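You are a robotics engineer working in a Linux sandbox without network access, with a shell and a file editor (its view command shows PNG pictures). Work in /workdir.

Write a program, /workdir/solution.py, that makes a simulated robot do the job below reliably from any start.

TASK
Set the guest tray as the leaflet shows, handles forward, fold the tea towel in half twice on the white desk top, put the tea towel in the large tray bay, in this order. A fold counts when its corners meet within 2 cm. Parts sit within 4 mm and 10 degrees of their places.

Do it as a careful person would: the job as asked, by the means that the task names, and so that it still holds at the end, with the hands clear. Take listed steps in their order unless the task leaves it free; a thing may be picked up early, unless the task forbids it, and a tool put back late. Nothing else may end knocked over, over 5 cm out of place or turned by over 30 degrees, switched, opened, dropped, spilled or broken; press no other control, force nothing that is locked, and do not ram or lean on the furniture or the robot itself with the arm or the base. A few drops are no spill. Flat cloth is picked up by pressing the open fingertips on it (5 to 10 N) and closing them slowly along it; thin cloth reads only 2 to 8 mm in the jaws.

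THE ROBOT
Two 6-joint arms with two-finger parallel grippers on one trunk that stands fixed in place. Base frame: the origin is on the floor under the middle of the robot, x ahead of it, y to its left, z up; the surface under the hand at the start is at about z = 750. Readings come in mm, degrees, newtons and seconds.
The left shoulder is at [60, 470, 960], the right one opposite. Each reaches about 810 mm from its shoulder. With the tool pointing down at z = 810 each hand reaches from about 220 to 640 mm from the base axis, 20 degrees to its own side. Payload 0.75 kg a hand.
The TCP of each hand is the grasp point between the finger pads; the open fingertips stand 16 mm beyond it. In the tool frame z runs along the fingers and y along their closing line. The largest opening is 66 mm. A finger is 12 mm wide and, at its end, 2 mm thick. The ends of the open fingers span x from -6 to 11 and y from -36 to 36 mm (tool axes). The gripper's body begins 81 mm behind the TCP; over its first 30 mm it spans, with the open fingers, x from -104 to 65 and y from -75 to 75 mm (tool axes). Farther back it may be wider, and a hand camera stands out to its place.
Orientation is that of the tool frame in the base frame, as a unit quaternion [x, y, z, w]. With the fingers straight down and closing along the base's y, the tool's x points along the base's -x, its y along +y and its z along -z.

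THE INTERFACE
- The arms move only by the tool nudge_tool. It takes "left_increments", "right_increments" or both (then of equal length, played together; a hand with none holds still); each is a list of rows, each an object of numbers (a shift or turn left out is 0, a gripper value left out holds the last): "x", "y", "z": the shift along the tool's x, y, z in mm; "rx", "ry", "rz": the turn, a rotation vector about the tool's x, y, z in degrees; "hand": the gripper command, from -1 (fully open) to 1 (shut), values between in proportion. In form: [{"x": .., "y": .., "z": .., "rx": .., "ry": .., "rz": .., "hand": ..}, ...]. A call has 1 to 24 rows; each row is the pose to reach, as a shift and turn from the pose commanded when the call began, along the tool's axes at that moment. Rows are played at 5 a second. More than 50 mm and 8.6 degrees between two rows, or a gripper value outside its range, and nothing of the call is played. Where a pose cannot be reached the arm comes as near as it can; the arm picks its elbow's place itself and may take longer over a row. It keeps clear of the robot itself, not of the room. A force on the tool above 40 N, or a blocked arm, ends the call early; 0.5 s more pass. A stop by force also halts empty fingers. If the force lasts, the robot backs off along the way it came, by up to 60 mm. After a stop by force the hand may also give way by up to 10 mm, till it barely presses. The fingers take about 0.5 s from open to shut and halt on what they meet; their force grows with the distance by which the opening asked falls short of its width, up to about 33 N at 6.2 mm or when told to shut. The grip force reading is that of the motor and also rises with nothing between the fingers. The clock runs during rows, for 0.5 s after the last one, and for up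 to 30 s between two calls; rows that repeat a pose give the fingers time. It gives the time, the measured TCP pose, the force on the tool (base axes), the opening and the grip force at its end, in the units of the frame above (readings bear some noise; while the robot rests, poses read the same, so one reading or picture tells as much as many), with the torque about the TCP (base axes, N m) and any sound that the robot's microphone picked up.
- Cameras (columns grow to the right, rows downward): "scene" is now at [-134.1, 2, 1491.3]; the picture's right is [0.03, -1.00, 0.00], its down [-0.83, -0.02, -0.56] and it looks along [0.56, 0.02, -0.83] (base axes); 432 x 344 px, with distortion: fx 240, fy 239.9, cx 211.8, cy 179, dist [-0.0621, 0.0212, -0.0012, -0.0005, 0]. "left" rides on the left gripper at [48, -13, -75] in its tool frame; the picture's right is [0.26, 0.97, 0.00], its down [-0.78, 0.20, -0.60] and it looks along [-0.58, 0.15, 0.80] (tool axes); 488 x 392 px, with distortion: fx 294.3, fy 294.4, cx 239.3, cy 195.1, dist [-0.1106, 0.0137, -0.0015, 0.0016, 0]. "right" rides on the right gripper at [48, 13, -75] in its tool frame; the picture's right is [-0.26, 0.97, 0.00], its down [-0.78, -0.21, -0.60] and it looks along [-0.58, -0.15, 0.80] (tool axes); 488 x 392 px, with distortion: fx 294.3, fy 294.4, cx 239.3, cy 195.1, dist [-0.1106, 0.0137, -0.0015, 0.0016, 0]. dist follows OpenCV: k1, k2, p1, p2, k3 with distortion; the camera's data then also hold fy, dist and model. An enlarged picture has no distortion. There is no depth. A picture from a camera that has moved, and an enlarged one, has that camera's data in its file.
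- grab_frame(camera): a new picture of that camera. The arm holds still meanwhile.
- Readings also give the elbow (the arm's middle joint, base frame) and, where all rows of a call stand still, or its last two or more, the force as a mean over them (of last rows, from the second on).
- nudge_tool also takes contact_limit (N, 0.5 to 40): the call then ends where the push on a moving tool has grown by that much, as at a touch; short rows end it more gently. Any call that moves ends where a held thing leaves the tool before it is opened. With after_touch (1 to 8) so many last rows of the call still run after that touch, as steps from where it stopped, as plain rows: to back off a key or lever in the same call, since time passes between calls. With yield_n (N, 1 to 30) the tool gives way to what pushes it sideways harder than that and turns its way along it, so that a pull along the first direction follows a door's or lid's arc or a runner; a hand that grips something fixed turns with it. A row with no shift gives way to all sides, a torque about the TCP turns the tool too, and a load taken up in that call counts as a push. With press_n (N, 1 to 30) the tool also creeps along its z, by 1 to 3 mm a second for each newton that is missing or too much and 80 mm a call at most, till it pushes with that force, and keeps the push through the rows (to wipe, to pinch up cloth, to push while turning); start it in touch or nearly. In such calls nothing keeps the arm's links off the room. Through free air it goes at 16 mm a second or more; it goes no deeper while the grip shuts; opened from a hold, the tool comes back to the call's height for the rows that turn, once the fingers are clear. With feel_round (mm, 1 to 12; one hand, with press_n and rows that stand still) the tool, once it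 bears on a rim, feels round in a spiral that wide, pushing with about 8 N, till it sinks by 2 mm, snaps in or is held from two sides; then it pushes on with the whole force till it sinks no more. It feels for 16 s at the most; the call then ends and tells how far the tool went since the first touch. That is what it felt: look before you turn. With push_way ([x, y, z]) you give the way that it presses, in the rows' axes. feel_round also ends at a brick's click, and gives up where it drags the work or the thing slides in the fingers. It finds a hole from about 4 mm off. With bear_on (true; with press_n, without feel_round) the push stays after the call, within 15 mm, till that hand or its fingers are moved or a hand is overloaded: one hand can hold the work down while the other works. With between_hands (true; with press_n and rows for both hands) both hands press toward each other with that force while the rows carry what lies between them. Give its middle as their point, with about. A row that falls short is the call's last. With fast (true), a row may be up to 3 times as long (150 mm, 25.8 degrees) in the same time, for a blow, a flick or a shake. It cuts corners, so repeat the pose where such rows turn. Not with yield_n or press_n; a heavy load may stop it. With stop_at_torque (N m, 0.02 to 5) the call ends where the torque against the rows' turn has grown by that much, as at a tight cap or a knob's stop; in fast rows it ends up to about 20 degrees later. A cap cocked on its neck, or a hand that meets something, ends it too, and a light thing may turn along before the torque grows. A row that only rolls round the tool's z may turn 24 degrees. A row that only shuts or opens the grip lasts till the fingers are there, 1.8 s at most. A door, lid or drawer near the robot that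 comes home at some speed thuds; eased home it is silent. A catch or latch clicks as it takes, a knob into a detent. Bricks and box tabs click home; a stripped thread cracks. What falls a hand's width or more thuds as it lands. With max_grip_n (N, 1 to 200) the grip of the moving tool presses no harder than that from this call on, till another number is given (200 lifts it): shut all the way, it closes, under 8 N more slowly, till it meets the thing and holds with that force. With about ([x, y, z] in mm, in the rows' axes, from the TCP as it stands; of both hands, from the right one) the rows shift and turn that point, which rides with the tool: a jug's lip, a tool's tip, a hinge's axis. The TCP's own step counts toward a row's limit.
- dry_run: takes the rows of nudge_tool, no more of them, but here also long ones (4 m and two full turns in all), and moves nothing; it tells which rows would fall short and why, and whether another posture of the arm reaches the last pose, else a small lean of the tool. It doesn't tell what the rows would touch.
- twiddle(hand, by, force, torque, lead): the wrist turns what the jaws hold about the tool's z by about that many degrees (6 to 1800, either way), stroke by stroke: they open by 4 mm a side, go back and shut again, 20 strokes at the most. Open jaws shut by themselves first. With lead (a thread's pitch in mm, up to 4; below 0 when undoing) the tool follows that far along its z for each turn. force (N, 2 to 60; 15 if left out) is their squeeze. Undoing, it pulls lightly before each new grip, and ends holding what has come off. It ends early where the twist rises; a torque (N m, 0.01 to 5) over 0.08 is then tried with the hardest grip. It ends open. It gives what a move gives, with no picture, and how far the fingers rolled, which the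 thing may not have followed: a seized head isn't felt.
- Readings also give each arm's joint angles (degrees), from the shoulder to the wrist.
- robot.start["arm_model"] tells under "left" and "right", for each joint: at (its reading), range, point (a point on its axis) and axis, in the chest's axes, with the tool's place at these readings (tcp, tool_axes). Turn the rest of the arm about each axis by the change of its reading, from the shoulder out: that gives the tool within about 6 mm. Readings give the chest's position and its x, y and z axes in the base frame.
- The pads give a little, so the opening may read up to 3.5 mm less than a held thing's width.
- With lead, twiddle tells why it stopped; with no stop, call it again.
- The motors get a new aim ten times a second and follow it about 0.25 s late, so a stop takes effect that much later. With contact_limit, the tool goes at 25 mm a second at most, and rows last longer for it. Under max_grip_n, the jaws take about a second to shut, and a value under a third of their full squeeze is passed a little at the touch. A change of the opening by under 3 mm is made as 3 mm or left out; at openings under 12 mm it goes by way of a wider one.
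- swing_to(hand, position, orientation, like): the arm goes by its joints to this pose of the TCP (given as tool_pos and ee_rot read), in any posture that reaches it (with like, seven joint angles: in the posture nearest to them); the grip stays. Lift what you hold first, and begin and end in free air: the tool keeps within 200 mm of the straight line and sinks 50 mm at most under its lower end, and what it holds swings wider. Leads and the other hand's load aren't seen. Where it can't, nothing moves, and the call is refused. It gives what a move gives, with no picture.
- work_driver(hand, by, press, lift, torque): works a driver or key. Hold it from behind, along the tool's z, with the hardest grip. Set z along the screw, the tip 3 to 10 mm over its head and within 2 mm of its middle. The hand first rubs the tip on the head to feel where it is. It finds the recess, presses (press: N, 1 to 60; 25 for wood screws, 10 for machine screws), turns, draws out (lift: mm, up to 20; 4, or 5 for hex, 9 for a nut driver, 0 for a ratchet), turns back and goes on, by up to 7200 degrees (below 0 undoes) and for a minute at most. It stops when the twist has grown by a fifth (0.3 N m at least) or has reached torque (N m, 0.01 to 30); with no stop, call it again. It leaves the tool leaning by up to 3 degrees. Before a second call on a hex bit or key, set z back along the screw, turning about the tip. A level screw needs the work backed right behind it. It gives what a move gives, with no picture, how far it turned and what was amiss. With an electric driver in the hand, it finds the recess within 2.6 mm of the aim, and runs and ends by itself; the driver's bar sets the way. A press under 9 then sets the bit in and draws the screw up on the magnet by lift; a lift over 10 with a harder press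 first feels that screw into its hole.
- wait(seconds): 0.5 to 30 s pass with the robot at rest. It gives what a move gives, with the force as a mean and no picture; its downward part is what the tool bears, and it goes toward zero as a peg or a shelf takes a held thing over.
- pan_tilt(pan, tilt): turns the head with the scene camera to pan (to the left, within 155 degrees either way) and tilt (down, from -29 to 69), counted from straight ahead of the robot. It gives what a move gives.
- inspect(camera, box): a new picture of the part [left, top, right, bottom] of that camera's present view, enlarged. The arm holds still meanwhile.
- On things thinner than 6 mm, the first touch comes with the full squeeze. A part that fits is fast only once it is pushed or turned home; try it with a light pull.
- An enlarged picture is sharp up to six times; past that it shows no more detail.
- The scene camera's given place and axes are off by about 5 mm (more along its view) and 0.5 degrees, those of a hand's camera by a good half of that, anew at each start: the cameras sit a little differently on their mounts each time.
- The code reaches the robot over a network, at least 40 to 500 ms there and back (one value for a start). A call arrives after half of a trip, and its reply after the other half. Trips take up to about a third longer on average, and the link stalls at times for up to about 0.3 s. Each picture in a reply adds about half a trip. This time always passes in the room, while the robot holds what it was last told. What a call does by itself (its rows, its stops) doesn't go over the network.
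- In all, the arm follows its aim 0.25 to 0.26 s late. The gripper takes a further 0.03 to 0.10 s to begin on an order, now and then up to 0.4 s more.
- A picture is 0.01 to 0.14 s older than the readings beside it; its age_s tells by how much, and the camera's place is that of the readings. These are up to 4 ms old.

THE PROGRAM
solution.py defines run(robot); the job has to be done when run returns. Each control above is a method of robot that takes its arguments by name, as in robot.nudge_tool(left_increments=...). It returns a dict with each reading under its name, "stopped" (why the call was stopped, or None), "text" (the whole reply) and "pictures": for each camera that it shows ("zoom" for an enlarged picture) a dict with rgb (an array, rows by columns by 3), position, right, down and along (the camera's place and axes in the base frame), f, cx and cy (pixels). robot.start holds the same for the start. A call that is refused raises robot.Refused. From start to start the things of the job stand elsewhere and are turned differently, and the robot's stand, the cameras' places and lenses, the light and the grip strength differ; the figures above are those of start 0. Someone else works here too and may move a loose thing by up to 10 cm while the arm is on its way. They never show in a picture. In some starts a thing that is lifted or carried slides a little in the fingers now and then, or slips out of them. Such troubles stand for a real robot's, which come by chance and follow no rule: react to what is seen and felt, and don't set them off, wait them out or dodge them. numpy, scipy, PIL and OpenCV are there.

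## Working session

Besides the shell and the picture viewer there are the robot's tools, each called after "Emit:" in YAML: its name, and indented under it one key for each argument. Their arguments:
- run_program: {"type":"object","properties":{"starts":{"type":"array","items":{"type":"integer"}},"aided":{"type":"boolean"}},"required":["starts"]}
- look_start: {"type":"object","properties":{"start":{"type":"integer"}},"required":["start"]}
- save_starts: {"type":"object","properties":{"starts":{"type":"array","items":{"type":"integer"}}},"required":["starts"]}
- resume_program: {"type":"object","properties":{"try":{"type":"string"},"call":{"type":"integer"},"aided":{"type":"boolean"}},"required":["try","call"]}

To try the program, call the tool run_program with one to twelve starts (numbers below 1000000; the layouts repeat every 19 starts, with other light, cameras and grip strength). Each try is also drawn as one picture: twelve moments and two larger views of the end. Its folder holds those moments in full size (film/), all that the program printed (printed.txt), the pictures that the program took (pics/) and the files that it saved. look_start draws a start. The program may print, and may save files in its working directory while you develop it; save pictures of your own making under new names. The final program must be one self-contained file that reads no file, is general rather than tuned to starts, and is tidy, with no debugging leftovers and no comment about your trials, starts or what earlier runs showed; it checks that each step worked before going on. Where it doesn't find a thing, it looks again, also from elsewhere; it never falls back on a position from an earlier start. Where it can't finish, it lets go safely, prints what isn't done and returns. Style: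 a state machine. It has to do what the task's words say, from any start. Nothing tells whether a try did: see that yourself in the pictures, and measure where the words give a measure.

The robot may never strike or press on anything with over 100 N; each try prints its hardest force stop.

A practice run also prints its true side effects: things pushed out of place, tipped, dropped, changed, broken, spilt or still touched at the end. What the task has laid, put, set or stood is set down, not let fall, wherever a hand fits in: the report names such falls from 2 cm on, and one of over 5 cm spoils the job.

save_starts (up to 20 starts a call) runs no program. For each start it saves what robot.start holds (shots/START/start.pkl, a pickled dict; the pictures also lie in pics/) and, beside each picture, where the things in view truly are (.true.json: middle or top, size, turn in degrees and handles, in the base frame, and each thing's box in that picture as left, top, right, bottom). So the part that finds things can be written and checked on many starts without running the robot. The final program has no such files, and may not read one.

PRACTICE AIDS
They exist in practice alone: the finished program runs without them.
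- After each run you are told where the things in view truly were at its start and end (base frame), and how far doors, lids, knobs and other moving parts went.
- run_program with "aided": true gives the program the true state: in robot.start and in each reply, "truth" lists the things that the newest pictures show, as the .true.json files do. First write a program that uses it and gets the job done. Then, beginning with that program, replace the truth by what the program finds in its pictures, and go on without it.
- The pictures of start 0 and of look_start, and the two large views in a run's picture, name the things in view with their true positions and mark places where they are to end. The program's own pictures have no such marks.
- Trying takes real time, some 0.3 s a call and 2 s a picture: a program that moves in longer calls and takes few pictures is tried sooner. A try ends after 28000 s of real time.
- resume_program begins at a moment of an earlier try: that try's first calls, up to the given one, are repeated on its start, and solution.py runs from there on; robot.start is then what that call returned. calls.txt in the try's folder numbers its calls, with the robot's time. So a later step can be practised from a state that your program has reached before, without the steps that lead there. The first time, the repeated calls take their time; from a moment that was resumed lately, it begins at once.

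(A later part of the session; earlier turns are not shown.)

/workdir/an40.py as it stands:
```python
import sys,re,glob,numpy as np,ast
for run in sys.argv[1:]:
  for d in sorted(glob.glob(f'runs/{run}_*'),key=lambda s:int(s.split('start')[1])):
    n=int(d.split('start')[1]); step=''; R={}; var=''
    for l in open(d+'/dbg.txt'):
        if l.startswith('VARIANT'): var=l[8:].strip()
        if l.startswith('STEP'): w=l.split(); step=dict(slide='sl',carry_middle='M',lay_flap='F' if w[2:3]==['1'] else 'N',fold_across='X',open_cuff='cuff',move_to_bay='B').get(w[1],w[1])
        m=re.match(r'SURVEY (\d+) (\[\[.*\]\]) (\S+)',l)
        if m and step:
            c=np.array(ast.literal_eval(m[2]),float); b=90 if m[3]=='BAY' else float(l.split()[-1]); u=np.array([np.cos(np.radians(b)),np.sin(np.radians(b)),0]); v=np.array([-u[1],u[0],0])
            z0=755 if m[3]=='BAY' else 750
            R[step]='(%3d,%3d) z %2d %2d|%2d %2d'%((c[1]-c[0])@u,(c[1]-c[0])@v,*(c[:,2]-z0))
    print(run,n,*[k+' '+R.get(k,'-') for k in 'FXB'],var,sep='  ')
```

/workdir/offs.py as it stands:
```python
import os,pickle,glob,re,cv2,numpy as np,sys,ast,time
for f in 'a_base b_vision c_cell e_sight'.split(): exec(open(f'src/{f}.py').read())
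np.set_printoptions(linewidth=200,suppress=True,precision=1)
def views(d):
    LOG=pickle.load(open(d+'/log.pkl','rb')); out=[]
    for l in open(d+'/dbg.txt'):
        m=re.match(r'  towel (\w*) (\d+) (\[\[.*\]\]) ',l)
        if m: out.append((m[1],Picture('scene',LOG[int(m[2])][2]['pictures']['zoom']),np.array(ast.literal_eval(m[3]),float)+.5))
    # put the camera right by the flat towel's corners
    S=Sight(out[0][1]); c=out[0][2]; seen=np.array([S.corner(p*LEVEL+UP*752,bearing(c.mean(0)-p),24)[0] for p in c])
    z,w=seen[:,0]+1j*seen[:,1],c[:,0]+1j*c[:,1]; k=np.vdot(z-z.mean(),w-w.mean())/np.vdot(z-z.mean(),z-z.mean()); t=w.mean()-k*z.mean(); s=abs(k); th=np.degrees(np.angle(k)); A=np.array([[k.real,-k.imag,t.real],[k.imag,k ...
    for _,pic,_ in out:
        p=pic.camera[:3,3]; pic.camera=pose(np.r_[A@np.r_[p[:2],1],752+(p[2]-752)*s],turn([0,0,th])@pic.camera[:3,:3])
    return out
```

Emit:
run_program:
  starts: [536,533,538,544,545,540,542,543,539,535,547,534]
  aided: true

```text
start 536: the program ran to its end; ended at 311 s after 124 calls; force stops 0; side effects: none; picture: runs/041_start536/film.png
truly, at the start (base frame, mm): guest tray middle [408.0, 18.0, 760.0], turned -93.0 degrees; red cup holder middle [521.0, -428.0, 770.0], turned -84.0 degrees; small white cup middle [294.0, -300.0, 786.0], turned -90.0 degrees; yellow cup holder middle [350.0, -421.0, 770.0], turned 107.0 degrees; small white cup middle [386.0, -288.0, 786.0], turned -80.0 degrees; green cup holder middle [540.0, -195.0, 776.0], turned 180.0 degrees; small white cup middle [696.0, -331.0, 780.0], turned -74.0 degrees; blue cup holder middle [376.0, -195.0, 776.0], turned 180.0 degrees; small white cup middle [485.0, -294.0, 786.0], turned -11.0 degrees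; tea towel middle [503.0, 400.0, 751.0], its own corners [[328.0, 583.0, 752.0], [271.0, 293.0, 751.0], [681.0, 216.0, 754.0], [733.0, 509.0, 752.0]], 99% lying open; white desk top top [507.0, 34.0, 750.0], turned -90.0 degrees; large tray bay top [354.0, 21.0, 755.0], turned -93.0 degrees; cup board middle [414.0, -250.0, 753.0], turned -90.0 degrees; tray leaflet middle [703.0, -58.0, 883.0], turned -89.0 degrees
truly, at the end (base frame, mm): guest tray middle [408.0, 18.0, 760.0], turned -93.0 degrees; red cup holder middle [521.0, -428.0, 770.0], turned -84.0 degrees; small white cup middle [294.0, -300.0, 786.0], turned -90.0 degrees; yellow cup holder middle [350.0, -421.0, 770.0], turned 107.0 degrees; small white cup middle [386.0, -288.0, 786.0], turned -80.0 degrees; green cup holder middle [540.0, -195.0, 776.0], turned 180.0 degrees; small white cup middle [696.0, -331.0, 780.0], turned -74.0 degrees; blue cup holder middle [376.0, -195.0, 776.0], turned 180.0 degrees; small white cup middle [485.0, -294.0, 786.0], turned -11.0 degrees; tea towel middle [351.0, 20.0, 760.0], its own corners [[278.0, 115.0, 773.0], [290.0, 119.0, 759.0], [282.0, 119.0, 757.0], [284.0, 121.0, 756.0]], 25% lying open; white desk top top [507.0, 34.0, 750.0], turned -90.0 degrees; large tray bay top [354.0, 21.0, 755.0], turned -93.0 degrees; cup board middle [414.0, -250.0, 753.0], turned -90.0 degrees
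All done.
gap 13
real 1643 cpu 8

start 533: the program ran to its end; ended at 313 s after 117 calls; force stops 0; side effects: none; picture: runs/041_start533/film.png
truly, at the start (base frame, mm): guest tray middle [415.0, 36.0, 760.0], turned -87.0 degrees; red cup holder middle [460.0, -414.0, 770.0], turned 89.0 degrees; small white cup middle [322.0, -282.0, 786.0], turned -82.0 degrees; yellow cup holder middle [599.0, -400.0, 770.0], turned -87.0 degrees; small white cup middle [362.0, -413.0, 780.0], turned -138.0 degrees; green cup holder middle [540.0, -195.0, 776.0], turned 180.0 degrees; small white cup middle [484.0, -293.0, 786.0], turned 28.0 degrees; blue cup holder middle [376.0, -195.0, 776.0], turned 180.0 degrees; small white cup middle [460.0, -173.0, 786.0], turned 16.0 degrees; tea towel middle [515.0, 358.0, 751.0], its own corners [[315.0, 513.0, 752.0], [301.0, 219.0, 751.0], [718.0, 202.0, 754.0], [727.0, 500.0, 752.0]], 99% lying open; white desk top top [507.0, 34.0, 750.0], turned -90.0 degrees; large tray bay top [361.0, 33.0, 755.0], turned -87.0 degrees; cup board middle [414.0, -250.0, 753.0], turned -90.0 degrees; tray leaflet middle [702.0, -59.0, 883.0], turned -88.0 degrees
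truly, at the end (base frame, mm): guest tray middle [415.0, 36.0, 760.0], turned -87.0 degrees; red cup holder middle [460.0, -414.0, 770.0], turned 89.0 degrees; small white cup middle [322.0, -282.0, 786.0], turned -82.0 degrees; yellow cup holder middle [599.0, -400.0, 770.0], turned -87.0 degrees; small white cup middle [362.0, -413.0, 780.0], turned -138.0 degrees; green cup holder middle [540.0, -195.0, 776.0], turned 180.0 degrees; small white cup middle [484.0, -293.0, 786.0], turned 28.0 degrees; blue cup holder middle [376.0, -195.0, 776.0], turned 180.0 degrees; small white cup middle [460.0, -173.0, 786.0], turned 16.0 degrees; tea towel middle [360.0, 43.0, 759.0], its own corners [[276.0, 132.0, 768.0], [285.0, 130.0, 759.0], [283.0, 139.0, 758.0], [282.0, 138.0, 756.0]], 26% lying open; white desk top top [507.0, 34.0, 750.0], turned -90.0 degrees; large tray bay top [361.0, 33.0, 755.0], turned -87.0 degrees; cup board middle [414.0, -250.0, 753.0], turned -90.0 degrees
All done.
gap 10
real 1609 cpu 7

start 538: the program ran to its end; ended at 317 s after 124 calls; force stops 0; side effects: none; picture: runs/041_start538/film.png
truly, at the start (base frame, mm): guest tray middle [364.0, -30.0, 760.0], turned -90.0 degrees; red cup holder middle [281.0, -451.0, 770.0], turned 72.0 degrees; small white cup middle [244.0, -350.0, 786.0], turned -90.0 degrees; yellow cup holder middle [244.0, -245.0, 776.0], turned 180.0 degrees; small white cup middle [384.0, -339.0, 786.0], turned 169.0 degrees; green cup holder middle [439.0, -239.0, 776.0], turned 54.0 degrees; small white cup middle [450.0, -468.0, 780.0], turned 2.0 degrees; blue cup holder middle [326.0, -245.0, 776.0], turned 180.0 degrees; small white cup middle [666.0, -360.0, 780.0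], turned -66.0 degrees; tea towel middle [487.0, 371.0, 751.0], its own corners [[303.0, 545.0, 752.0], [260.0, 253.0, 751.0], [673.0, 196.0, 754.0], [712.0, 491.0, 752.0]], 99% lying open; white desk top top [457.0, -16.0, 750.0], turned -90.0 degrees; large tray bay top [309.0, -30.0, 755.0], turned -90.0 degrees; cup board middle [364.0, -300.0, 753.0], turned -90.0 degrees; tray leaflet middle [648.0, -92.0, 883.0], turned -88.0 degrees
truly, at the end (base frame, mm): guest tray middle [364.0, -30.0, 760.0], turned -90.0 degrees; red cup holder middle [281.0, -451.0, 770.0], turned 72.0 degrees; small white cup middle [244.0, -350.0, 786.0], turned -90.0 degrees; yellow cup holder middle [244.0, -245.0, 776.0], turned 180.0 degrees; small white cup middle [384.0, -339.0, 786.0], turned 169.0 degrees; green cup holder middle [439.0, -239.0, 776.0], turned 54.0 degrees; small white cup middle [450.0, -468.0, 780.0], turned 2.0 degrees; blue cup holder middle [326.0, -245.0, 776.0], turned 180.0 degrees; small white cup middle [666.0, -360.0, 780.0], turned -66.0 degrees; tea towel middle [313.0, -40.0, 760.0], its own corners [[235.0, 53.0, 775.0], [244.0, 57.0, 761.0], [242.0, 52.0, 764.0], [242.0, 56.0, 756.0]], 25% lying open; white desk top top [457.0, -16.0, 750.0], turned -90.0 degrees; large tray bay top [309.0, -30.0, 755.0], turned -90.0 degrees; cup board middle [364.0, -300.0, 753.0], turned -90.0 degrees
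All done.
gap 10
real 1729 cpu 8

start 544: the program ran to its end; ended at 290 s after 123 calls; force stops 0; side effects: none; picture: runs/041_start544/film.png
truly, at the start (base frame, mm): guest tray middle [403.0, 24.0, 760.0], turned -91.0 degrees; red cup holder middle [435.0, -192.0, 776.0], turned -179.0 degrees; small white cup middle [292.0, -403.0, 780.0], turned 45.0 degrees; yellow cup holder middle [271.0, -194.0, 776.0], turned -179.0 degrees; small white cup middle [394.0, -293.0, 786.0], turned -80.0 degrees; green cup holder middle [517.0, -191.0, 776.0], turned -179.0 degrees; small white cup middle [459.0, -427.0, 780.0], turned -161.0 degrees; blue cup holder middle [353.0, -193.0, 776.0], turned -179.0 degrees; small white cup middle [497.0, -279.0, 786.0], turned 87.0 degrees; tea towel middle [527.0, 429.0, 751.0], its own corners [[290.0, 517.0, 752.0], [364.0, 232.0, 751.0], [767.0, 341.0, 754.0], [686.0, 628.0, 752.0]], 99% lying open; white desk top top [507.0, 34.0, 750.0], turned -90.0 degrees; large tray bay top [349.0, 24.0, 755.0], turned -91.0 degrees; cup board middle [392.0, -247.0, 753.0], turned -89.0 degrees; tray leaflet middle [705.0, -74.0, 883.0], turned -92.0 degrees
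truly, at the end (base frame, mm): guest tray middle [403.0, 24.0, 760.0], turned -91.0 degrees; red cup holder middle [435.0, -192.0, 776.0], turned -179.0 degrees; small white cup middle [292.0, -403.0, 780.0], turned 45.0 degrees; yellow cup holder middle [271.0, -194.0, 776.0], turned -179.0 degrees; small white cup middle [394.0, -293.0, 786.0], turned -80.0 degrees; green cup holder middle [517.0, -191.0, 776.0], turned -179.0 degrees; small white cup middle [459.0, -427.0, 780.0], turned -161.0 degrees; blue cup holder middle [353.0, -193.0, 776.0], turned -179.0 degrees; small white cup middle [497.0, -279.0, 786.0], turned 87.0 degrees; tea towel middle [348.0, 23.0, 760.0], its own corners [[273.0, 118.0, 772.0], [280.0, 122.0, 756.0], [277.0, 120.0, 758.0], [276.0, 120.0, 756.0]], 25% lying open; white desk top top [507.0, 34.0, 750.0], turned -90.0 degrees; large tray bay top [349.0, 24.0, 755.0], turned -91.0 degrees; cup board middle [392.0, -247.0, 753.0], turned -89.0 degrees
All done.
gap 8
real 1533 cpu 8

start 545: the program ran to its end; ended at 266 s after 115 calls; force stops 0; side effects: none; picture: runs/041_start545/film.png
truly, at the start (base frame, mm): guest tray middle [413.0, 27.0, 760.0], turned -92.0 degrees; red cup holder middle [458.0, -195.0, 776.0], turned 180.0 degrees; small white cup middle [294.0, -300.0, 786.0], turned -90.0 degrees; yellow cup holder middle [294.0, -195.0, 776.0], turned 180.0 degrees; small white cup middle [324.0, -408.0, 780.0], turned -148.0 degrees; green cup holder middle [540.0, -195.0, 776.0], turned 180.0 degrees; small white cup middle [458.0, -300.0, 786.0], turned -90.0 degrees; blue cup holder middle [376.0, -195.0, 776.0], turned 180.0 degrees; small white cup middle [636.0, -386.0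, 780.0], turned -70.0 degrees; tea towel middle [498.0, 432.0, 751.0], its own corners [[302.0, 592.0, 752.0], [281.0, 298.0, 751.0], [697.0, 271.0, 754.0], [713.0, 568.0, 752.0]], 99% lying open; white desk top top [507.0, 34.0, 750.0], turned -90.0 degrees; large tray bay top [359.0, 29.0, 755.0], turned -92.0 degrees; cup board middle [414.0, -250.0, 753.0], turned -90.0 degrees; tray leaflet middle [699.0, -60.0, 883.0], turned -90.0 degrees
truly, at the end (base frame, mm): guest tray middle [413.0, 27.0, 760.0], turned -92.0 degrees; red cup holder middle [458.0, -195.0, 776.0], turned 180.0 degrees; small white cup middle [294.0, -300.0, 786.0], turned -90.0 degrees; yellow cup holder middle [294.0, -195.0, 776.0], turned 180.0 degrees; small white cup middle [324.0, -408.0, 780.0], turned -148.0 degrees; green cup holder middle [540.0, -195.0, 776.0], turned 180.0 degrees; small white cup middle [458.0, -300.0, 786.0], turned -90.0 degrees; blue cup holder middle [376.0, -195.0, 776.0], turned 180.0 degrees; small white cup middle [636.0, -386.0, 780.0], turned -70.0 degrees; tea towel middle [359.0, 20.0, 760.0], its own corners [[287.0, 116.0, 775.0], [296.0, 117.0, 761.0], [294.0, 114.0, 765.0], [292.0, 120.0, 756.0]], 25% lying open; white desk top top [507.0, 34.0, 750.0], turned -90.0 degrees; large tray bay top [359.0, 29.0, 755.0], turned -92.0 degrees; cup board middle [414.0, -250.0, 753.0], turned -90.0 degrees
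All done.
gap 9
real 1553 cpu 7

start 540: the program ran to its end; ended at 332 s after 133 calls; force stops 0; side effects: none; picture: runs/041_start540/film.png
truly, at the start (base frame, mm): guest tray middle [368.0, -18.0, 760.0], turned -87.0 degrees; red cup holder middle [415.0, -346.0, 776.0], turned -95.0 degrees; small white cup middle [249.0, -481.0, 780.0], turned 68.0 degrees; yellow cup holder middle [244.0, -245.0, 776.0], turned 180.0 degrees; small white cup middle [326.0, -350.0, 786.0], turned -90.0 degrees; green cup holder middle [456.0, -252.0, 776.0], turned 19.0 degrees; small white cup middle [334.0, -480.0, 780.0], turned -171.0 degrees; blue cup holder middle [329.0, -236.0, 776.0], turned -94.0 degrees; small white cup middle [621.0, -379.0, 780.0], turned 63.0 degrees; tea towel middle [464.0, 397.0, 751.0], its own corners [[247.0, 527.0, 752.0], [268.0, 233.0, 751.0], [684.0, 267.0, 754.0], [657.0, 563.0, 752.0]], 99% lying open; white desk top top [457.0, -16.0, 750.0], turned -90.0 degrees; large tray bay top [314.0, -20.0, 755.0], turned -87.0 degrees; cup board middle [364.0, -300.0, 753.0], turned -90.0 degrees; tray leaflet middle [651.0, -101.0, 883.0], turned -90.0 degrees
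truly, at the end (base frame, mm): guest tray middle [368.0, -18.0, 760.0], turned -87.0 degrees; red cup holder middle [415.0, -346.0, 776.0], turned -95.0 degrees; small white cup middle [249.0, -481.0, 780.0], turned 68.0 degrees; yellow cup holder middle [244.0, -245.0, 776.0], turned 180.0 degrees; small white cup middle [326.0, -350.0, 786.0], turned -90.0 degrees; green cup holder middle [456.0, -252.0, 776.0], turned 19.0 degrees; small white cup middle [334.0, -480.0, 780.0], turned -171.0 degrees; blue cup holder middle [329.0, -236.0, 776.0], turned -94.0 degrees; small white cup middle [621.0, -379.0, 780.0], turned 63.0 degrees; tea towel middle [306.0, -3.0, 759.0], its own corners [[220.0, 81.0, 773.0], [226.0, 77.0, 760.0], [219.0, 84.0, 758.0], [220.0, 88.0, 756.0]], 26% lying open; white desk top top [457.0, -16.0, 750.0], turned -90.0 degrees; large tray bay top [314.0, -20.0, 755.0], turned -87.0 degrees; cup board middle [364.0, -300.0, 753.0], turned -90.0 degrees
All done.
gap 13
real 1767 cpu 9

start 542: the program ran to its end; ended at 363 s after 148 calls; force stops 0; side effects: none; picture: runs/041_start542/film.png
truly, at the start (base frame, mm): guest tray middle [395.0, 26.0, 760.0], turned -92.0 degrees; red cup holder middle [443.0, -190.0, 776.0], turned -178.0 degrees; small white cup middle [452.0, -410.0, 780.0], turned 20.0 degrees; yellow cup holder middle [280.0, -195.0, 776.0], turned -178.0 degrees; small white cup middle [318.0, -336.0, 786.0], turned -35.0 degrees; green cup holder middle [525.0, -188.0, 776.0], turned -178.0 degrees; small white cup middle [414.0, -286.0, 786.0], turned 117.0 degrees; blue cup holder middle [362.0, -193.0, 776.0], turned -178.0 degrees; small white cup middle [599.0, -389.0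, 780.0], turned 2.0 degrees; tea towel middle [518.0, 359.0, 751.0], its own corners [[303.0, 492.0, 752.0], [320.0, 198.0, 751.0], [736.0, 225.0, 754.0], [714.0, 522.0, 752.0]], 99% lying open; white desk top top [507.0, 34.0, 750.0], turned -90.0 degrees; large tray bay top [341.0, 27.0, 755.0], turned -92.0 degrees; cup board middle [401.0, -246.0, 753.0], turned -88.0 degrees; tray leaflet middle [704.0, -74.0, 883.0], turned -89.0 degrees
truly, at the end (base frame, mm): guest tray middle [395.0, 26.0, 760.0], turned -92.0 degrees; red cup holder middle [443.0, -190.0, 776.0], turned -178.0 degrees; small white cup middle [452.0, -410.0, 780.0], turned 20.0 degrees; yellow cup holder middle [280.0, -195.0, 776.0], turned -178.0 degrees; small white cup middle [318.0, -336.0, 786.0], turned -35.0 degrees; green cup holder middle [525.0, -188.0, 776.0], turned -178.0 degrees; small white cup middle [414.0, -286.0, 786.0], turned 117.0 degrees; blue cup holder middle [362.0, -193.0, 776.0], turned -178.0 degrees; small white cup middle [599.0, -389.0, 780.0], turned 2.0 degrees; tea towel middle [340.0, 23.0, 761.0], its own corners [[272.0, 125.0, 771.0], [275.0, 126.0, 756.0], [265.0, 114.0, 757.0], [267.0, 115.0, 756.0]], 25% lying open; white desk top top [507.0, 34.0, 750.0], turned -90.0 degrees; large tray bay top [341.0, 27.0, 755.0], turned -92.0 degrees; cup board middle [401.0, -246.0, 753.0], turned -88.0 degrees
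All done.
gap 16
real 1850 cpu 10

start 543: the program ran to its end; ended at 317 s after 124 calls; force stops 0; side effects: none; picture: runs/041_start543/film.png
truly, at the start (base frame, mm): guest tray middle [399.0, 32.0, 760.0], turned -87.0 degrees; red cup holder middle [445.0, -179.0, 776.0], turned 179.0 degrees; small white cup middle [317.0, -272.0, 786.0], turned -57.0 degrees; yellow cup holder middle [281.0, -178.0, 776.0], turned 179.0 degrees; small white cup middle [348.0, -384.0, 780.0], turned 157.0 degrees; green cup holder middle [523.0, -247.0, 776.0], turned 7.0 degrees; small white cup middle [444.0, -284.0, 786.0], turned -91.0 degrees; blue cup holder middle [363.0, -179.0, 776.0], turned 179.0 degrees; small white cup middle [526.0, -342.0, 783.0], turned 169.0 degrees; tea towel middle [525.0, 413.0, 751.0], its own corners [[300.0, 528.0, 752.0], [340.0, 236.0, 751.0], [753.0, 298.0, 754.0], [707.0, 591.0, 752.0]], 99% lying open; white desk top top [507.0, 34.0, 750.0], turned -90.0 degrees; large tray bay top [345.0, 29.0, 755.0], turned -87.0 degrees; cup board middle [401.0, -234.0, 753.0], turned -91.0 degrees; tray leaflet middle [702.0, -35.0, 883.0], turned -88.0 degrees
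truly, at the end (base frame, mm): guest tray middle [399.0, 32.0, 760.0], turned -87.0 degrees; red cup holder middle [445.0, -179.0, 776.0], turned 179.0 degrees; small white cup middle [317.0, -272.0, 786.0], turned -57.0 degrees; yellow cup holder middle [281.0, -178.0, 776.0], turned 179.0 degrees; small white cup middle [348.0, -384.0, 780.0], turned 157.0 degrees; green cup holder middle [523.0, -247.0, 776.0], turned 7.0 degrees; small white cup middle [444.0, -284.0, 786.0], turned -91.0 degrees; blue cup holder middle [363.0, -179.0, 776.0], turned 179.0 degrees; small white cup middle [526.0, -342.0, 783.0], turned 169.0 degrees; tea towel middle [346.0, 28.0, 760.0], its own corners [[269.0, 119.0, 771.0], [276.0, 123.0, 756.0], [270.0, 121.0, 758.0], [270.0, 121.0, 756.0]], 25% lying open; white desk top top [507.0, 34.0, 750.0], turned -90.0 degrees; large tray bay top [345.0, 29.0, 755.0], turned -87.0 degrees; cup board middle [401.0, -234.0, 753.0], turned -91.0 degrees
All done.
gap 8
real 1734 cpu 8

start 539: the program ran to its end; ended at 362 s after 146 calls; force stops 0; side effects: none; picture: runs/041_start539/film.png
truly, at the start (base frame, mm): guest tray middle [400.0, 49.0, 760.0], turned -93.0 degrees; red cup holder middle [450.0, -175.0, 776.0], turned 179.0 degrees; small white cup middle [455.0, -429.0, 780.0], turned 83.0 degrees; yellow cup holder middle [287.0, -172.0, 776.0], turned 179.0 degrees; small white cup middle [458.0, -267.0, 786.0], turned -6.0 degrees; green cup holder middle [643.0, -411.0, 770.0], turned 89.0 degrees; small white cup middle [542.0, -251.0, 786.0], turned 152.0 degrees; blue cup holder middle [365.0, -169.0, 776.0], turned 9.0 degrees; small white cup middle [546.0, -170.0, 786.0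], turned -87.0 degrees; tea towel middle [496.0, 405.0, 751.0], its own corners [[340.0, 605.0, 752.0], [253.0, 323.0, 751.0], [653.0, 204.0, 754.0], [735.0, 490.0, 752.0]], 99% lying open; white desk top top [507.0, 34.0, 750.0], turned -90.0 degrees; large tray bay top [346.0, 52.0, 755.0], turned -93.0 degrees; cup board middle [405.0, -229.0, 753.0], turned -91.0 degrees; tray leaflet middle [705.0, -51.0, 883.0], turned -89.0 degrees
truly, at the end (base frame, mm): guest tray middle [400.0, 49.0, 760.0], turned -93.0 degrees; red cup holder middle [450.0, -175.0, 776.0], turned 179.0 degrees; small white cup middle [455.0, -429.0, 780.0], turned 83.0 degrees; yellow cup holder middle [287.0, -172.0, 776.0], turned 179.0 degrees; small white cup middle [458.0, -267.0, 786.0], turned -6.0 degrees; green cup holder middle [643.0, -411.0, 770.0], turned 89.0 degrees; small white cup middle [542.0, -251.0, 786.0], turned 152.0 degrees; blue cup holder middle [365.0, -169.0, 776.0], turned 9.0 degrees; small white cup middle [546.0, -170.0, 786.0], turned -87.0 degrees; tea towel middle [346.0, 46.0, 761.0], its own corners [[285.0, 141.0, 774.0], [289.0, 151.0, 756.0], [285.0, 149.0, 758.0], [283.0, 150.0, 756.0]], 25% lying open; white desk top top [507.0, 34.0, 750.0], turned -90.0 degrees; large tray bay top [346.0, 52.0, 755.0], turned -93.0 degrees; cup board middle [405.0, -229.0, 753.0], turned -91.0 degrees
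All done.
gap 11
real 1859 cpu 9

start 535: the program ran to its end; ended at 346 s after 141 calls; force stops 0; side effects: none; picture: runs/041_start535/film.png
truly, at the start (base frame, mm): guest tray middle [401.0, 16.0, 760.0], turned -89.0 degrees; red cup holder middle [472.0, -419.0, 770.0], turned -106.0 degrees; small white cup middle [294.0, -300.0, 786.0], turned -90.0 degrees; yellow cup holder middle [294.0, -195.0, 776.0], turned 180.0 degrees; small white cup middle [460.0, -302.0, 786.0], turned -69.0 degrees; green cup holder middle [478.0, -196.0, 776.0], turned 119.0 degrees; small white cup middle [674.0, -350.0, 780.0], turned 1.0 degrees; blue cup holder middle [376.0, -195.0, 776.0], turned 180.0 degrees; small white cup middle [540.0, -300.0, 786.0], turned -90.0 degrees; tea towel middle [502.0, 405.0, 751.0], its own corners [[326.0, 587.0, 752.0], [270.0, 298.0, 751.0], [680.0, 222.0, 754.0], [732.0, 515.0, 752.0]], 99% lying open; white desk top top [507.0, 35.0, 750.0], turned -90.0 degrees; large tray bay top [346.0, 15.0, 755.0], turned -89.0 degrees; cup board middle [414.0, -250.0, 753.0], turned -90.0 degrees; tray leaflet middle [704.0, -37.0, 883.0], turned -88.0 degrees
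truly, at the end (base frame, mm): guest tray middle [401.0, 16.0, 760.0], turned -89.0 degrees; red cup holder middle [472.0, -419.0, 770.0], turned -106.0 degrees; small white cup middle [294.0, -300.0, 786.0], turned -90.0 degrees; yellow cup holder middle [294.0, -195.0, 776.0], turned 180.0 degrees; small white cup middle [460.0, -302.0, 786.0], turned -69.0 degrees; green cup holder middle [478.0, -196.0, 776.0], turned 119.0 degrees; small white cup middle [674.0, -350.0, 780.0], turned 1.0 degrees; blue cup holder middle [376.0, -195.0, 776.0], turned 180.0 degrees; small white cup middle [540.0, -300.0, 786.0], turned -90.0 degrees; tea towel middle [346.0, 23.0, 760.0], its own corners [[263.0, 111.0, 770.0], [272.0, 115.0, 757.0], [270.0, 113.0, 758.0], [271.0, 121.0, 756.0]], 25% lying open; white desk top top [507.0, 35.0, 750.0], turned -90.0 degrees; large tray bay top [346.0, 15.0, 755.0], turned -89.0 degrees; cup board middle [414.0, -250.0, 753.0], turned -90.0 degrees
All done.
gap 13
real 1672 cpu 9

start 547: the program ran to its end; ended at 307 s after 117 calls; force stops 0; side effects: none; picture: runs/041_start547/film.png
truly, at the start (base frame, mm): guest tray middle [403.0, 18.0, 760.0], turned -89.0 degrees; red cup holder middle [458.0, -195.0, 776.0], turned 180.0 degrees; small white cup middle [485.0, -422.0, 780.0], turned -79.0 degrees; yellow cup holder middle [294.0, -195.0, 776.0], turned 180.0 degrees; small white cup middle [355.0, -329.0, 786.0], turned 89.0 degrees; green cup holder middle [540.0, -195.0, 776.0], turned 180.0 degrees; small white cup middle [458.0, -300.0, 786.0], turned -90.0 degrees; blue cup holder middle [376.0, -195.0, 776.0], turned 180.0 degrees; small white cup middle [540.0, -300.0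, 786.0], turned -90.0 degrees; tea towel middle [546.0, 355.0, 751.0], its own corners [[322.0, 473.0, 752.0], [360.0, 180.0, 751.0], [773.0, 237.0, 754.0], [729.0, 531.0, 752.0]], 99% lying open; white desk top top [507.0, 34.0, 750.0], turned -90.0 degrees; large tray bay top [348.0, 17.0, 755.0], turned -89.0 degrees; cup board middle [414.0, -250.0, 753.0], turned -90.0 degrees; tray leaflet middle [703.0, -64.0, 883.0], turned -90.0 degrees
truly, at the end (base frame, mm): guest tray middle [403.0, 18.0, 760.0], turned -89.0 degrees; red cup holder middle [458.0, -195.0, 776.0], turned 180.0 degrees; small white cup middle [485.0, -422.0, 780.0], turned -79.0 degrees; yellow cup holder middle [294.0, -195.0, 776.0], turned 180.0 degrees; small white cup middle [355.0, -329.0, 786.0], turned 89.0 degrees; green cup holder middle [540.0, -195.0, 776.0], turned 180.0 degrees; small white cup middle [458.0, -300.0, 786.0], turned -90.0 degrees; blue cup holder middle [376.0, -195.0, 776.0], turned 180.0 degrees; small white cup middle [540.0, -300.0, 786.0], turned -90.0 degrees; tea towel middle [349.0, 13.0, 761.0], its own corners [[276.0, 107.0, 768.0], [282.0, 105.0, 759.0], [281.0, 114.0, 757.0], [276.0, 113.0, 756.0]], 24% lying open; white desk top top [507.0, 34.0, 750.0], turned -90.0 degrees; large tray bay top [348.0, 17.0, 755.0], turned -89.0 degrees; cup board middle [414.0, -250.0, 753.0], turned -90.0 degrees
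All done.
gap 10
real 1661 cpu 7

start 534: the program ran to its end; ended at 430 s after 144 calls; force stops 0; side effects: none; picture: runs/041_start534/film.png
truly, at the start (base frame, mm): guest tray middle [408.0, 26.0, 760.0], turned -93.0 degrees; red cup holder middle [467.0, -189.0, 776.0], turned -179.0 degrees; small white cup middle [305.0, -298.0, 786.0], turned -89.0 degrees; yellow cup holder middle [303.0, -193.0, 776.0], turned -179.0 degrees; small white cup middle [296.0, -388.0, 780.0], turned -143.0 degrees; green cup holder middle [467.0, -397.0, 770.0], turned -1.0 degrees; small white cup middle [583.0, -402.0, 780.0], turned 150.0 degrees; blue cup holder middle [385.0, -191.0, 776.0], turned -179.0 degrees; small white cup middle [386.0, -290.0, 786.0], turned -3.0 degrees; tea towel middle [519.0, 411.0, 751.0], its own corners [[313.0, 558.0, 752.0], [311.0, 263.0, 751.0], [728.0, 264.0, 754.0], [725.0, 561.0, 752.0]], 99% lying open; white desk top top [507.0, 34.0, 750.0], turned -90.0 degrees; large tray bay top [353.0, 29.0, 755.0], turned -93.0 degrees; cup board middle [424.0, -245.0, 753.0], turned -89.0 degrees; tray leaflet middle [699.0, -60.0, 883.0], turned -90.0 degrees
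truly, at the end (base frame, mm): guest tray middle [408.0, 26.0, 760.0], turned -93.0 degrees; red cup holder middle [467.0, -189.0, 776.0], turned -179.0 degrees; small white cup middle [305.0, -298.0, 786.0], turned -89.0 degrees; yellow cup holder middle [303.0, -193.0, 776.0], turned -179.0 degrees; small white cup middle [296.0, -388.0, 780.0], turned -143.0 degrees; green cup holder middle [467.0, -397.0, 770.0], turned -1.0 degrees; small white cup middle [583.0, -402.0, 780.0], turned 150.0 degrees; blue cup holder middle [385.0, -191.0, 776.0], turned -179.0 degrees; small white cup middle [386.0, -290.0, 786.0], turned -3.0 degrees; tea towel middle [355.0, 19.0, 767.0], its own corners [[303.0, 125.0, 763.0], [297.0, 118.0, 756.0], [396.0, 73.0, 761.0], [351.0, 121.0, 756.0]], 19% lying open; white desk top top [507.0, 34.0, 750.0], turned -90.0 degrees; large tray bay top [353.0, 29.0, 755.0], turned -93.0 degrees; cup board middle [424.0, -245.0, 753.0], turned -89.0 degrees
All done.
gap 109
real 1938 cpu 9
```

```bash
cd /workdir; python3 cmp4.py 041; python3 an40.py 041; for f in runs/041_*/dbg.txt; do echo ${f:14:3} $(grep VARIANT $f | cut -dB -f2) $(grep STAGE $f | awk '{printf "%s%s%s %s| ", $3,$4,$5,$6}'); done
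```

```text
533/1 14 3 62 B 1 40 | M/1.9 (143,-213)(-163,-181) N/1.8 (10,-5) F/1.9 (13,-5)(4,-4) X/3.8 (6,-1)(1,-6)(3,-3)=7/14 B/6.2 (-6,6)(-8,-3)(1,-1)=9/14
534/2 18 2 54 B 1 48 | M/1.9 (147,-211)(-93,-116) N/1.9 (13,1) F/2.6 (15,-1)(-39,-55) X/4.1 (-8,40)(1,45)(-46,-49)=105/105 cuff (9,42)(-1,45)(-45,-50)=106/106 cuff (10,43)(0,45)(-44,-50)=107/107 cuff (10,43)(0,45)(-44,-50)=107/107 B/8.4 (4,48)(-3,54)(-48,-45)=108/108
535/3 17 -2 54 B 1 40 | M/2.5 (134,-216)(-157,-179) N/1.9 (11,-13) F/1.7 (15,-11)(0,0) X/2.9 (-1,5)(1,-5)(-1,0)=10/18 cuff (1,6)(1,-4)(-1,0)=10/16 cuff (1,6)(1,-4)(-1,0)=10/16 cuff (1,6)(1,-4)(-1,0)=10/16 B/6.1 (-10,8)(-6,-1)(-8,1)=12/18
536/4 17 -2 62 B 1 58 | M/2.3 (140,-214)(-159,-176) N/2.1 (7,-14) F/2.1 (12,-12)(1,1) X/3.8 (0,4)(4,-5)(-2,3)=10/18 cuff (1,6)(3,-5)(-2,3)=11/21 B/5.1 (-6,6)(-2,-6)(-2,2)=12/19
538/6 18 2 62 B -1 58 | M/2.2 (139,-216)(-153,-174) N/1.9 (9,-10) F/2.2 (10,-9)(-10,-4) X/3.3 (-1,2)(5,-4)(-3,0)=8/17 cuff (0,3)(4,-3)(-3,0)=7/18 B/6.7 (-3,7)(1,-2)(-4,0)=9/20
539/7 18 2 54 B 1 58 | M/1.9 (139,-217)(-159,-173) N/1.6 (8,-11) F/1.8 (11,-10)(-1,-3) X/3.6 (0,-2)(5,-9)(-2,-2)=10/19 cuff (-1,-3)(5,-8)(-2,-2)=9/21 cuff (-1,-3)(5,-8)(-2,-2)=9/21 cuff (0,-1)(5,-8)(-1,-1)=9/19 B/8.2 (-9,-2)(1,-6)(-1,-2)=10/20
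540/8 18 2 62 B 1 40 | sl 411x297/1.00 M/2.0 (141,-214)(-152,-182) N/2.0 (11,-8) F/1.7 (12,-7)(3,-3) X/7.4 (1,-3)(-3,-7)(2,-2)=7/19 B/3.2 (-7,0)(-11,-6)(-4,1)=12/18
542/10 17 -2 54 B -1 58 | M/2.3 (136,-214)(-153,-178) N/2.0 (8,-10) F/1.8 (13,-8)(0,0) X/4.0 (10,-9)(10,-12)(0,0)=15/20 cuff (9,-9)(9,-12)(0,0)=15/21 cuff (9,-9)(9,-12)(0,0)=15/22 cuff (10,-8)(9,-12)(0,1)=15/20 B/5.1 (10,-5)(11,-8)(-1,2)=15/19
543/11 14 3 54 B 1 48 | M/2.2 (138,-211)(-156,-179) N/2.5 (9,-10) F/1.8 (11,-8)(1,-1) X/4.3 (-7,-3)(1,-7)(0,-1)=9/21 cuff (-4,0)(1,-6)(1,-1)=8/16 B/5.0 (-2,1)(2,-6)(0,0)=8/17
544/12 17 -2 62 B 1 48 | M/1.9 (139,-216)(-151,-174) N/2.2 (11,-8) F/1.8 (12,-6)(2,-3) X/3.5 (1,1)(4,-6)(0,-1)=7/14 cuff (0,0)(3,-5)(0,-1)=5/16 B/6.1 (-2,3)(2,-4)(0,-1)=8/17
545/13 14 3 62 B 1 58 | M/2.2 (141,-214)(-154,-185) N/1.9 (12,-13) F/1.9 (14,-10)(-13,-6) X/3.4 (-2,3)(0,-6)(-5,-3)=9/19 B/5.9 (-4,5)(-3,-4)(-6,-2)=9/20
547/15 14 3 54 B -1 58 | M/2.2 (144,-212)(-151,-182) N/1.9 (12,-4) F/1.9 (15,-3)(4,-7) X/3.5 (5,-5)(-2,-6)(4,-5)=7/15 B/6.2 (-6,0)(-8,-6)(1,-5)=10/13
041  533  F ( 13, -4) z  1  9| 8  2  X ( -5, -4) z 14  4| 1  1  B ( -1, -9) z 13  4| 3  1  14 3 62 B 1 40
041  534  F ( 14, -3) z  1  9|14  1  X (  9,  4) z 27  1| 6  1  B ( -7,  6) z  8  1| 6  1  18 2 54 B 1 48
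041  535  F ( 14,-10) z  2  9| 5  2  X (  1, -9) z 17  2| 3  1  B (  4, -9) z 15  2| 3  1  17 -2 54 B 1 40
041  536  F ( 11,-12) z  2 10| 4  2  X (  3, -9) z 17  1| 3  1  B (  4,-12) z 18  4| 2  1  17 -2 62 B 1 58
041  538  F (  9, -9) z  2  9|15  2  X (  6, -6) z 18  7| 9  1  B (  4, -9) z 20  6| 9  1  18 2 62 B -1 58
041  539  F ( 10,-10) z  2  9| 8  2  X (  5, -6) z 19  1| 3  1  B ( 10, -3) z 19  1| 3  1  18 2 54 B 1 58
041  540  F ( 11, -6) z  2  8| 3  2  X ( -4, -3) z 20  5| 2  1  B ( -3, -6) z 18  5| 3  1  18 2 62 B 1 40
041  542  F ( 12, -8) z  2 10| 3  1  X (  0, -2) z 16  1| 2  1  B (  1, -3) z 16  1| 2  1  17 -2 54 B -1 58
041  543  F ( 11, -8) z  2  9| 2  1  X (  8, -3) z 21  4| 3  1  B (  4, -7) z 16  1| 3  1  14 3 54 B 1 48
041  544  F ( 11, -5) z  2  9| 7  2  X (  2, -6) z 13  1| 3  1  B (  4, -7) z 17  1| 3  1  17 -2 62 B 1 48
041  545  F ( 13, -9) z  2  9|16  2  X (  2, -8) z 20  7|10  1  B (  1, -9) z 20  6|10  1  14 3 62 B 1 58
041  547  F ( 14, -2) z  1  9| 4  2  X ( -6,  0) z 15  4| 2  1  B ( -1, -6) z 13  4| 2  1  14 3 54 B -1 58
533 1 40 (4,-3)(-2,-6)(1,-3) 6.2| (3,-1)(-2,-4)(1,-3) 4.3| (3,-1)(-3,-4)(2,-3) 4.2| (-1,7)(-8,2)(-1,-1) 4.2| (-3,9)(-8,1)(0,-1) 4.2|
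534 1 48 (12,41)(3,45)(-53,-41) 8.4| (17,41)(7,46)(-51,-41) 7.7| (16,42)(6,46)(-47,-43) 7.0| (17,45)(13,51)(-48,-42) 7.0| (7,47)(1,54)(-51,-40) 7.2|
535 1 40 (3,5)(-1,-5)(0,-1) 6.1| (4,6)(-1,-4)(0,0) 3.4| (4,6)(-2,-5)(0,0) 3.1| (-3,12)(-5,2)(-5,5) 3.1| (-7,11)(-6,2)(-7,5) 3.1|
536 1 58 (4,5)(1,-5)(0,2) 5.1| (3,6)(0,-4)(1,3) 4.4| (4,5)(-2,-6)(0,2) 4.2| (0,7)(-4,-4)(0,4) 4.2| (-2,8)(-4,-5)(-1,3) 4.2|
538 -1 58 (0,5)(1,-4)(-4,2) 6.7| (1,4)(-1,-4)(-4,3) 5.9| (3,4)(0,-4)(-2,2) 5.2| (3,6)(0,-2)(-2,1) 5.2| (0,7)(0,-2)(-3,1) 5.2|
539 1 58 (-1,-1)(1,-9)(-2,-1) 8.2| (-3,-1)(1,-9)(-2,0) 4.0| (-2,-2)(-1,-9)(-2,-1) 4.0| (-5,1)(-1,-7)(-2,-1) 4.0| (-9,1)(-1,-6)(-2,-1) 4.0|
540 1 40 (-1,-3)(-7,-4)(0,-2) 3.2| (-1,-3)(-7,-3)(0,-3) 2.9| (-2,-2)(-9,-3)(0,-2) 2.8| (-5,2)(-12,1)(-2,2) 2.8| (-6,3)(-13,0)(-3,3) 2.8|
542 -1 58 (6,-12)(4,-14)(1,0) 5.1| (6,-14)(2,-15)(1,0) 4.9| (6,-14)(2,-15)(1,1) 4.7| (8,-11)(7,-14)(1,2) 4.7| (7,-9)(8,-12)(0,2) 4.7|
543 1 48 (-3,2)(-1,-6)(0,0) 5.0| (-3,1)(-3,-6)(-1,-1) 4.7| (-1,1)(-2,-6)(1,-1) 4.7| (0,1)(-1,-7)(0,0) 4.7| (-1,2)(-1,-6)(0,0) 4.7|
544 1 48 (-1,1)(-1,-6)(0,-1) 6.1| (1,1)(0,-5)(0,-1) 4.8| (1,-1)(-1,-6)(0,-1) 4.5| (2,2)(2,-5)(-1,-1) 4.5| (-1,4)(0,-4)(0,-1) 4.5|
545 1 58 (1,4)(-2,-5)(-5,-1) 5.9| (0,4)(-3,-4)(-6,0) 5.3| (1,3)(-3,-4)(-6,1) 5.0| (1,4)(-4,-4)(-5,0) 5.0| (-2,6)(-4,-3)(-6,0) 5.0|
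547 -1 58 (-5,-2)(-5,-5)(1,-6) 6.2| (-4,0)(-6,-3)(0,-6) 5.1| (-4,0)(-7,-3)(0,-7) 4.9| (-3,2)(-9,-1)(0,-4) 4.9| (-6,3)(-10,-2)(-1,-5) 4.9|
```

```bash
cd /workdir; S=1.5 python3 sv2.py 041 M,N,F,X 534 538 539 540 535 542 543 536; grep -v "match\|settle" runs/041_start534/dbg.txt | head -40 | cut -c1-170
```

```text
VARIANT 18 2 54 B 1 48
   learn 4 scene 4 missed [] jump [0. 0. 0.] [0. 0. 0.] jit 0.0
   learn 9 left 4 missed [] jump [ 3.8  1.7 -2. ] [-1.   1.1 -1.4] jit 0.0
   learn 11 left 4 missed [] jump [ 1.3  2.6 -0.1] [-0.4 -0.1 -0. ] jit 0.1
   learn 13 left 4 missed [] jump [5.4 0.1 0.9] [-0. -0.  0.] jit 0.3
   learn 15 left 4 missed [] jump [-0.4  0.1 -0.3] [0.  0.1 0.1] jit 0.7
   learn 17 left 4 missed [] jump [ 0.3 -0.1 -0.1] [-0.1 -0.2 -0. ] jit 0.6
   learn 19 left 4 missed [] jump [-0.  -0.2 -0.5] [-0.  -0.2 -0. ] jit 0.5
   learn 21 left 4 missed [] jump [0.3 0.2 0.1] [ 0.  0. -0.] jit 0.4
  towel 23 [[313, 558, 752], [311, 263, 751], [728, 264, 754], [725, 561, 752]] 0.99 762.0
  towel 24 [[313, 558, 752], [311, 263, 751], [728, 264, 754], [725, 561, 752]] 0.99 762.0
SURVEY 24 [[313, 558, 752], [311, 263, 751], [728, 264, 754], [725, 561, 752]] 409x299/1.00 at [308.5 554.5] 1
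STEP carry_middle 0
    pressed 30 [ 2.8 -1.1 -0.4] roll -0.5
    hold 31 [539.  269.6 750.4] 1.9
    closed 1.9
  towel 32 [[314, 553, 752], [316, 255, 751], [716, 251, 754], [726, 549, 752]] 0.98 759.0
    hold 33 [533.4 410.2 896.9] 1.9
  towel 34 [[312, 552, 752], [427, 304, 751], [636, 373, 770], [726, 530, 752]] 0.6 904.0
    hold 35 [533.5 538.7 757.7] 1.9
  towel 39 [[312, 552, 752], [448, 333, 751], [625, 419, 759], [724, 530, 752]] 0.52 785.0
  towel 40 [[312, 552, 752], [448, 333, 751], [625, 419, 759], [724, 530, 752]] 0.52 785.0
SURVEY 40 [[312, 552, 752], [448, 333, 751], [625, 419, 759], [724, 530, 752]] 412x210/0.72 at [306.5 548. ] -3
STEP lay_flap -1 0
    pressed 48 [-0.5  0.2 -1.4] roll -0.9
    hold 49 [435.5 342.3 749.8] 1.9
    closed 1.9
    hold 50 [370.2 449.5 899.4] 1.9
    hold 51 [313.8 554.  765.7] 1.9
  towel 55 [[313, 559, 751], [326, 559, 759], [624, 418, 759], [724, 530, 752]] 0.46 785.0
  towel 56 [[313, 559, 751], [326, 559, 759], [624, 418, 759], [724, 530, 752]] 0.46 785.0
SURVEY 56 [[313, 559, 751], [326, 559, 759], [624, 418, 759], [724, 530, 752]] 413x149/0.89 at [307.  569.5] -6
STEP lay_flap 1 0
    pressed 64 [1.1 0.5 1. ] roll -0.3
    hold 65 [642.7 395.9 751.9] 2.6
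    closed 2.6
    hold 66 [669.7 417.8 890.2] 2.6
    hold 67 [712.5 512.9 767.2] 2.4
  towel 72 [[346, 564, 751], [360, 560, 759], [706, 439, 764], [755, 486, 751]] 0.36 779.0
  towel 73 [[346, 564, 751], [360, 560, 759], [706, 439, 764], [755, 486, 751]] 0.36 779.0
```

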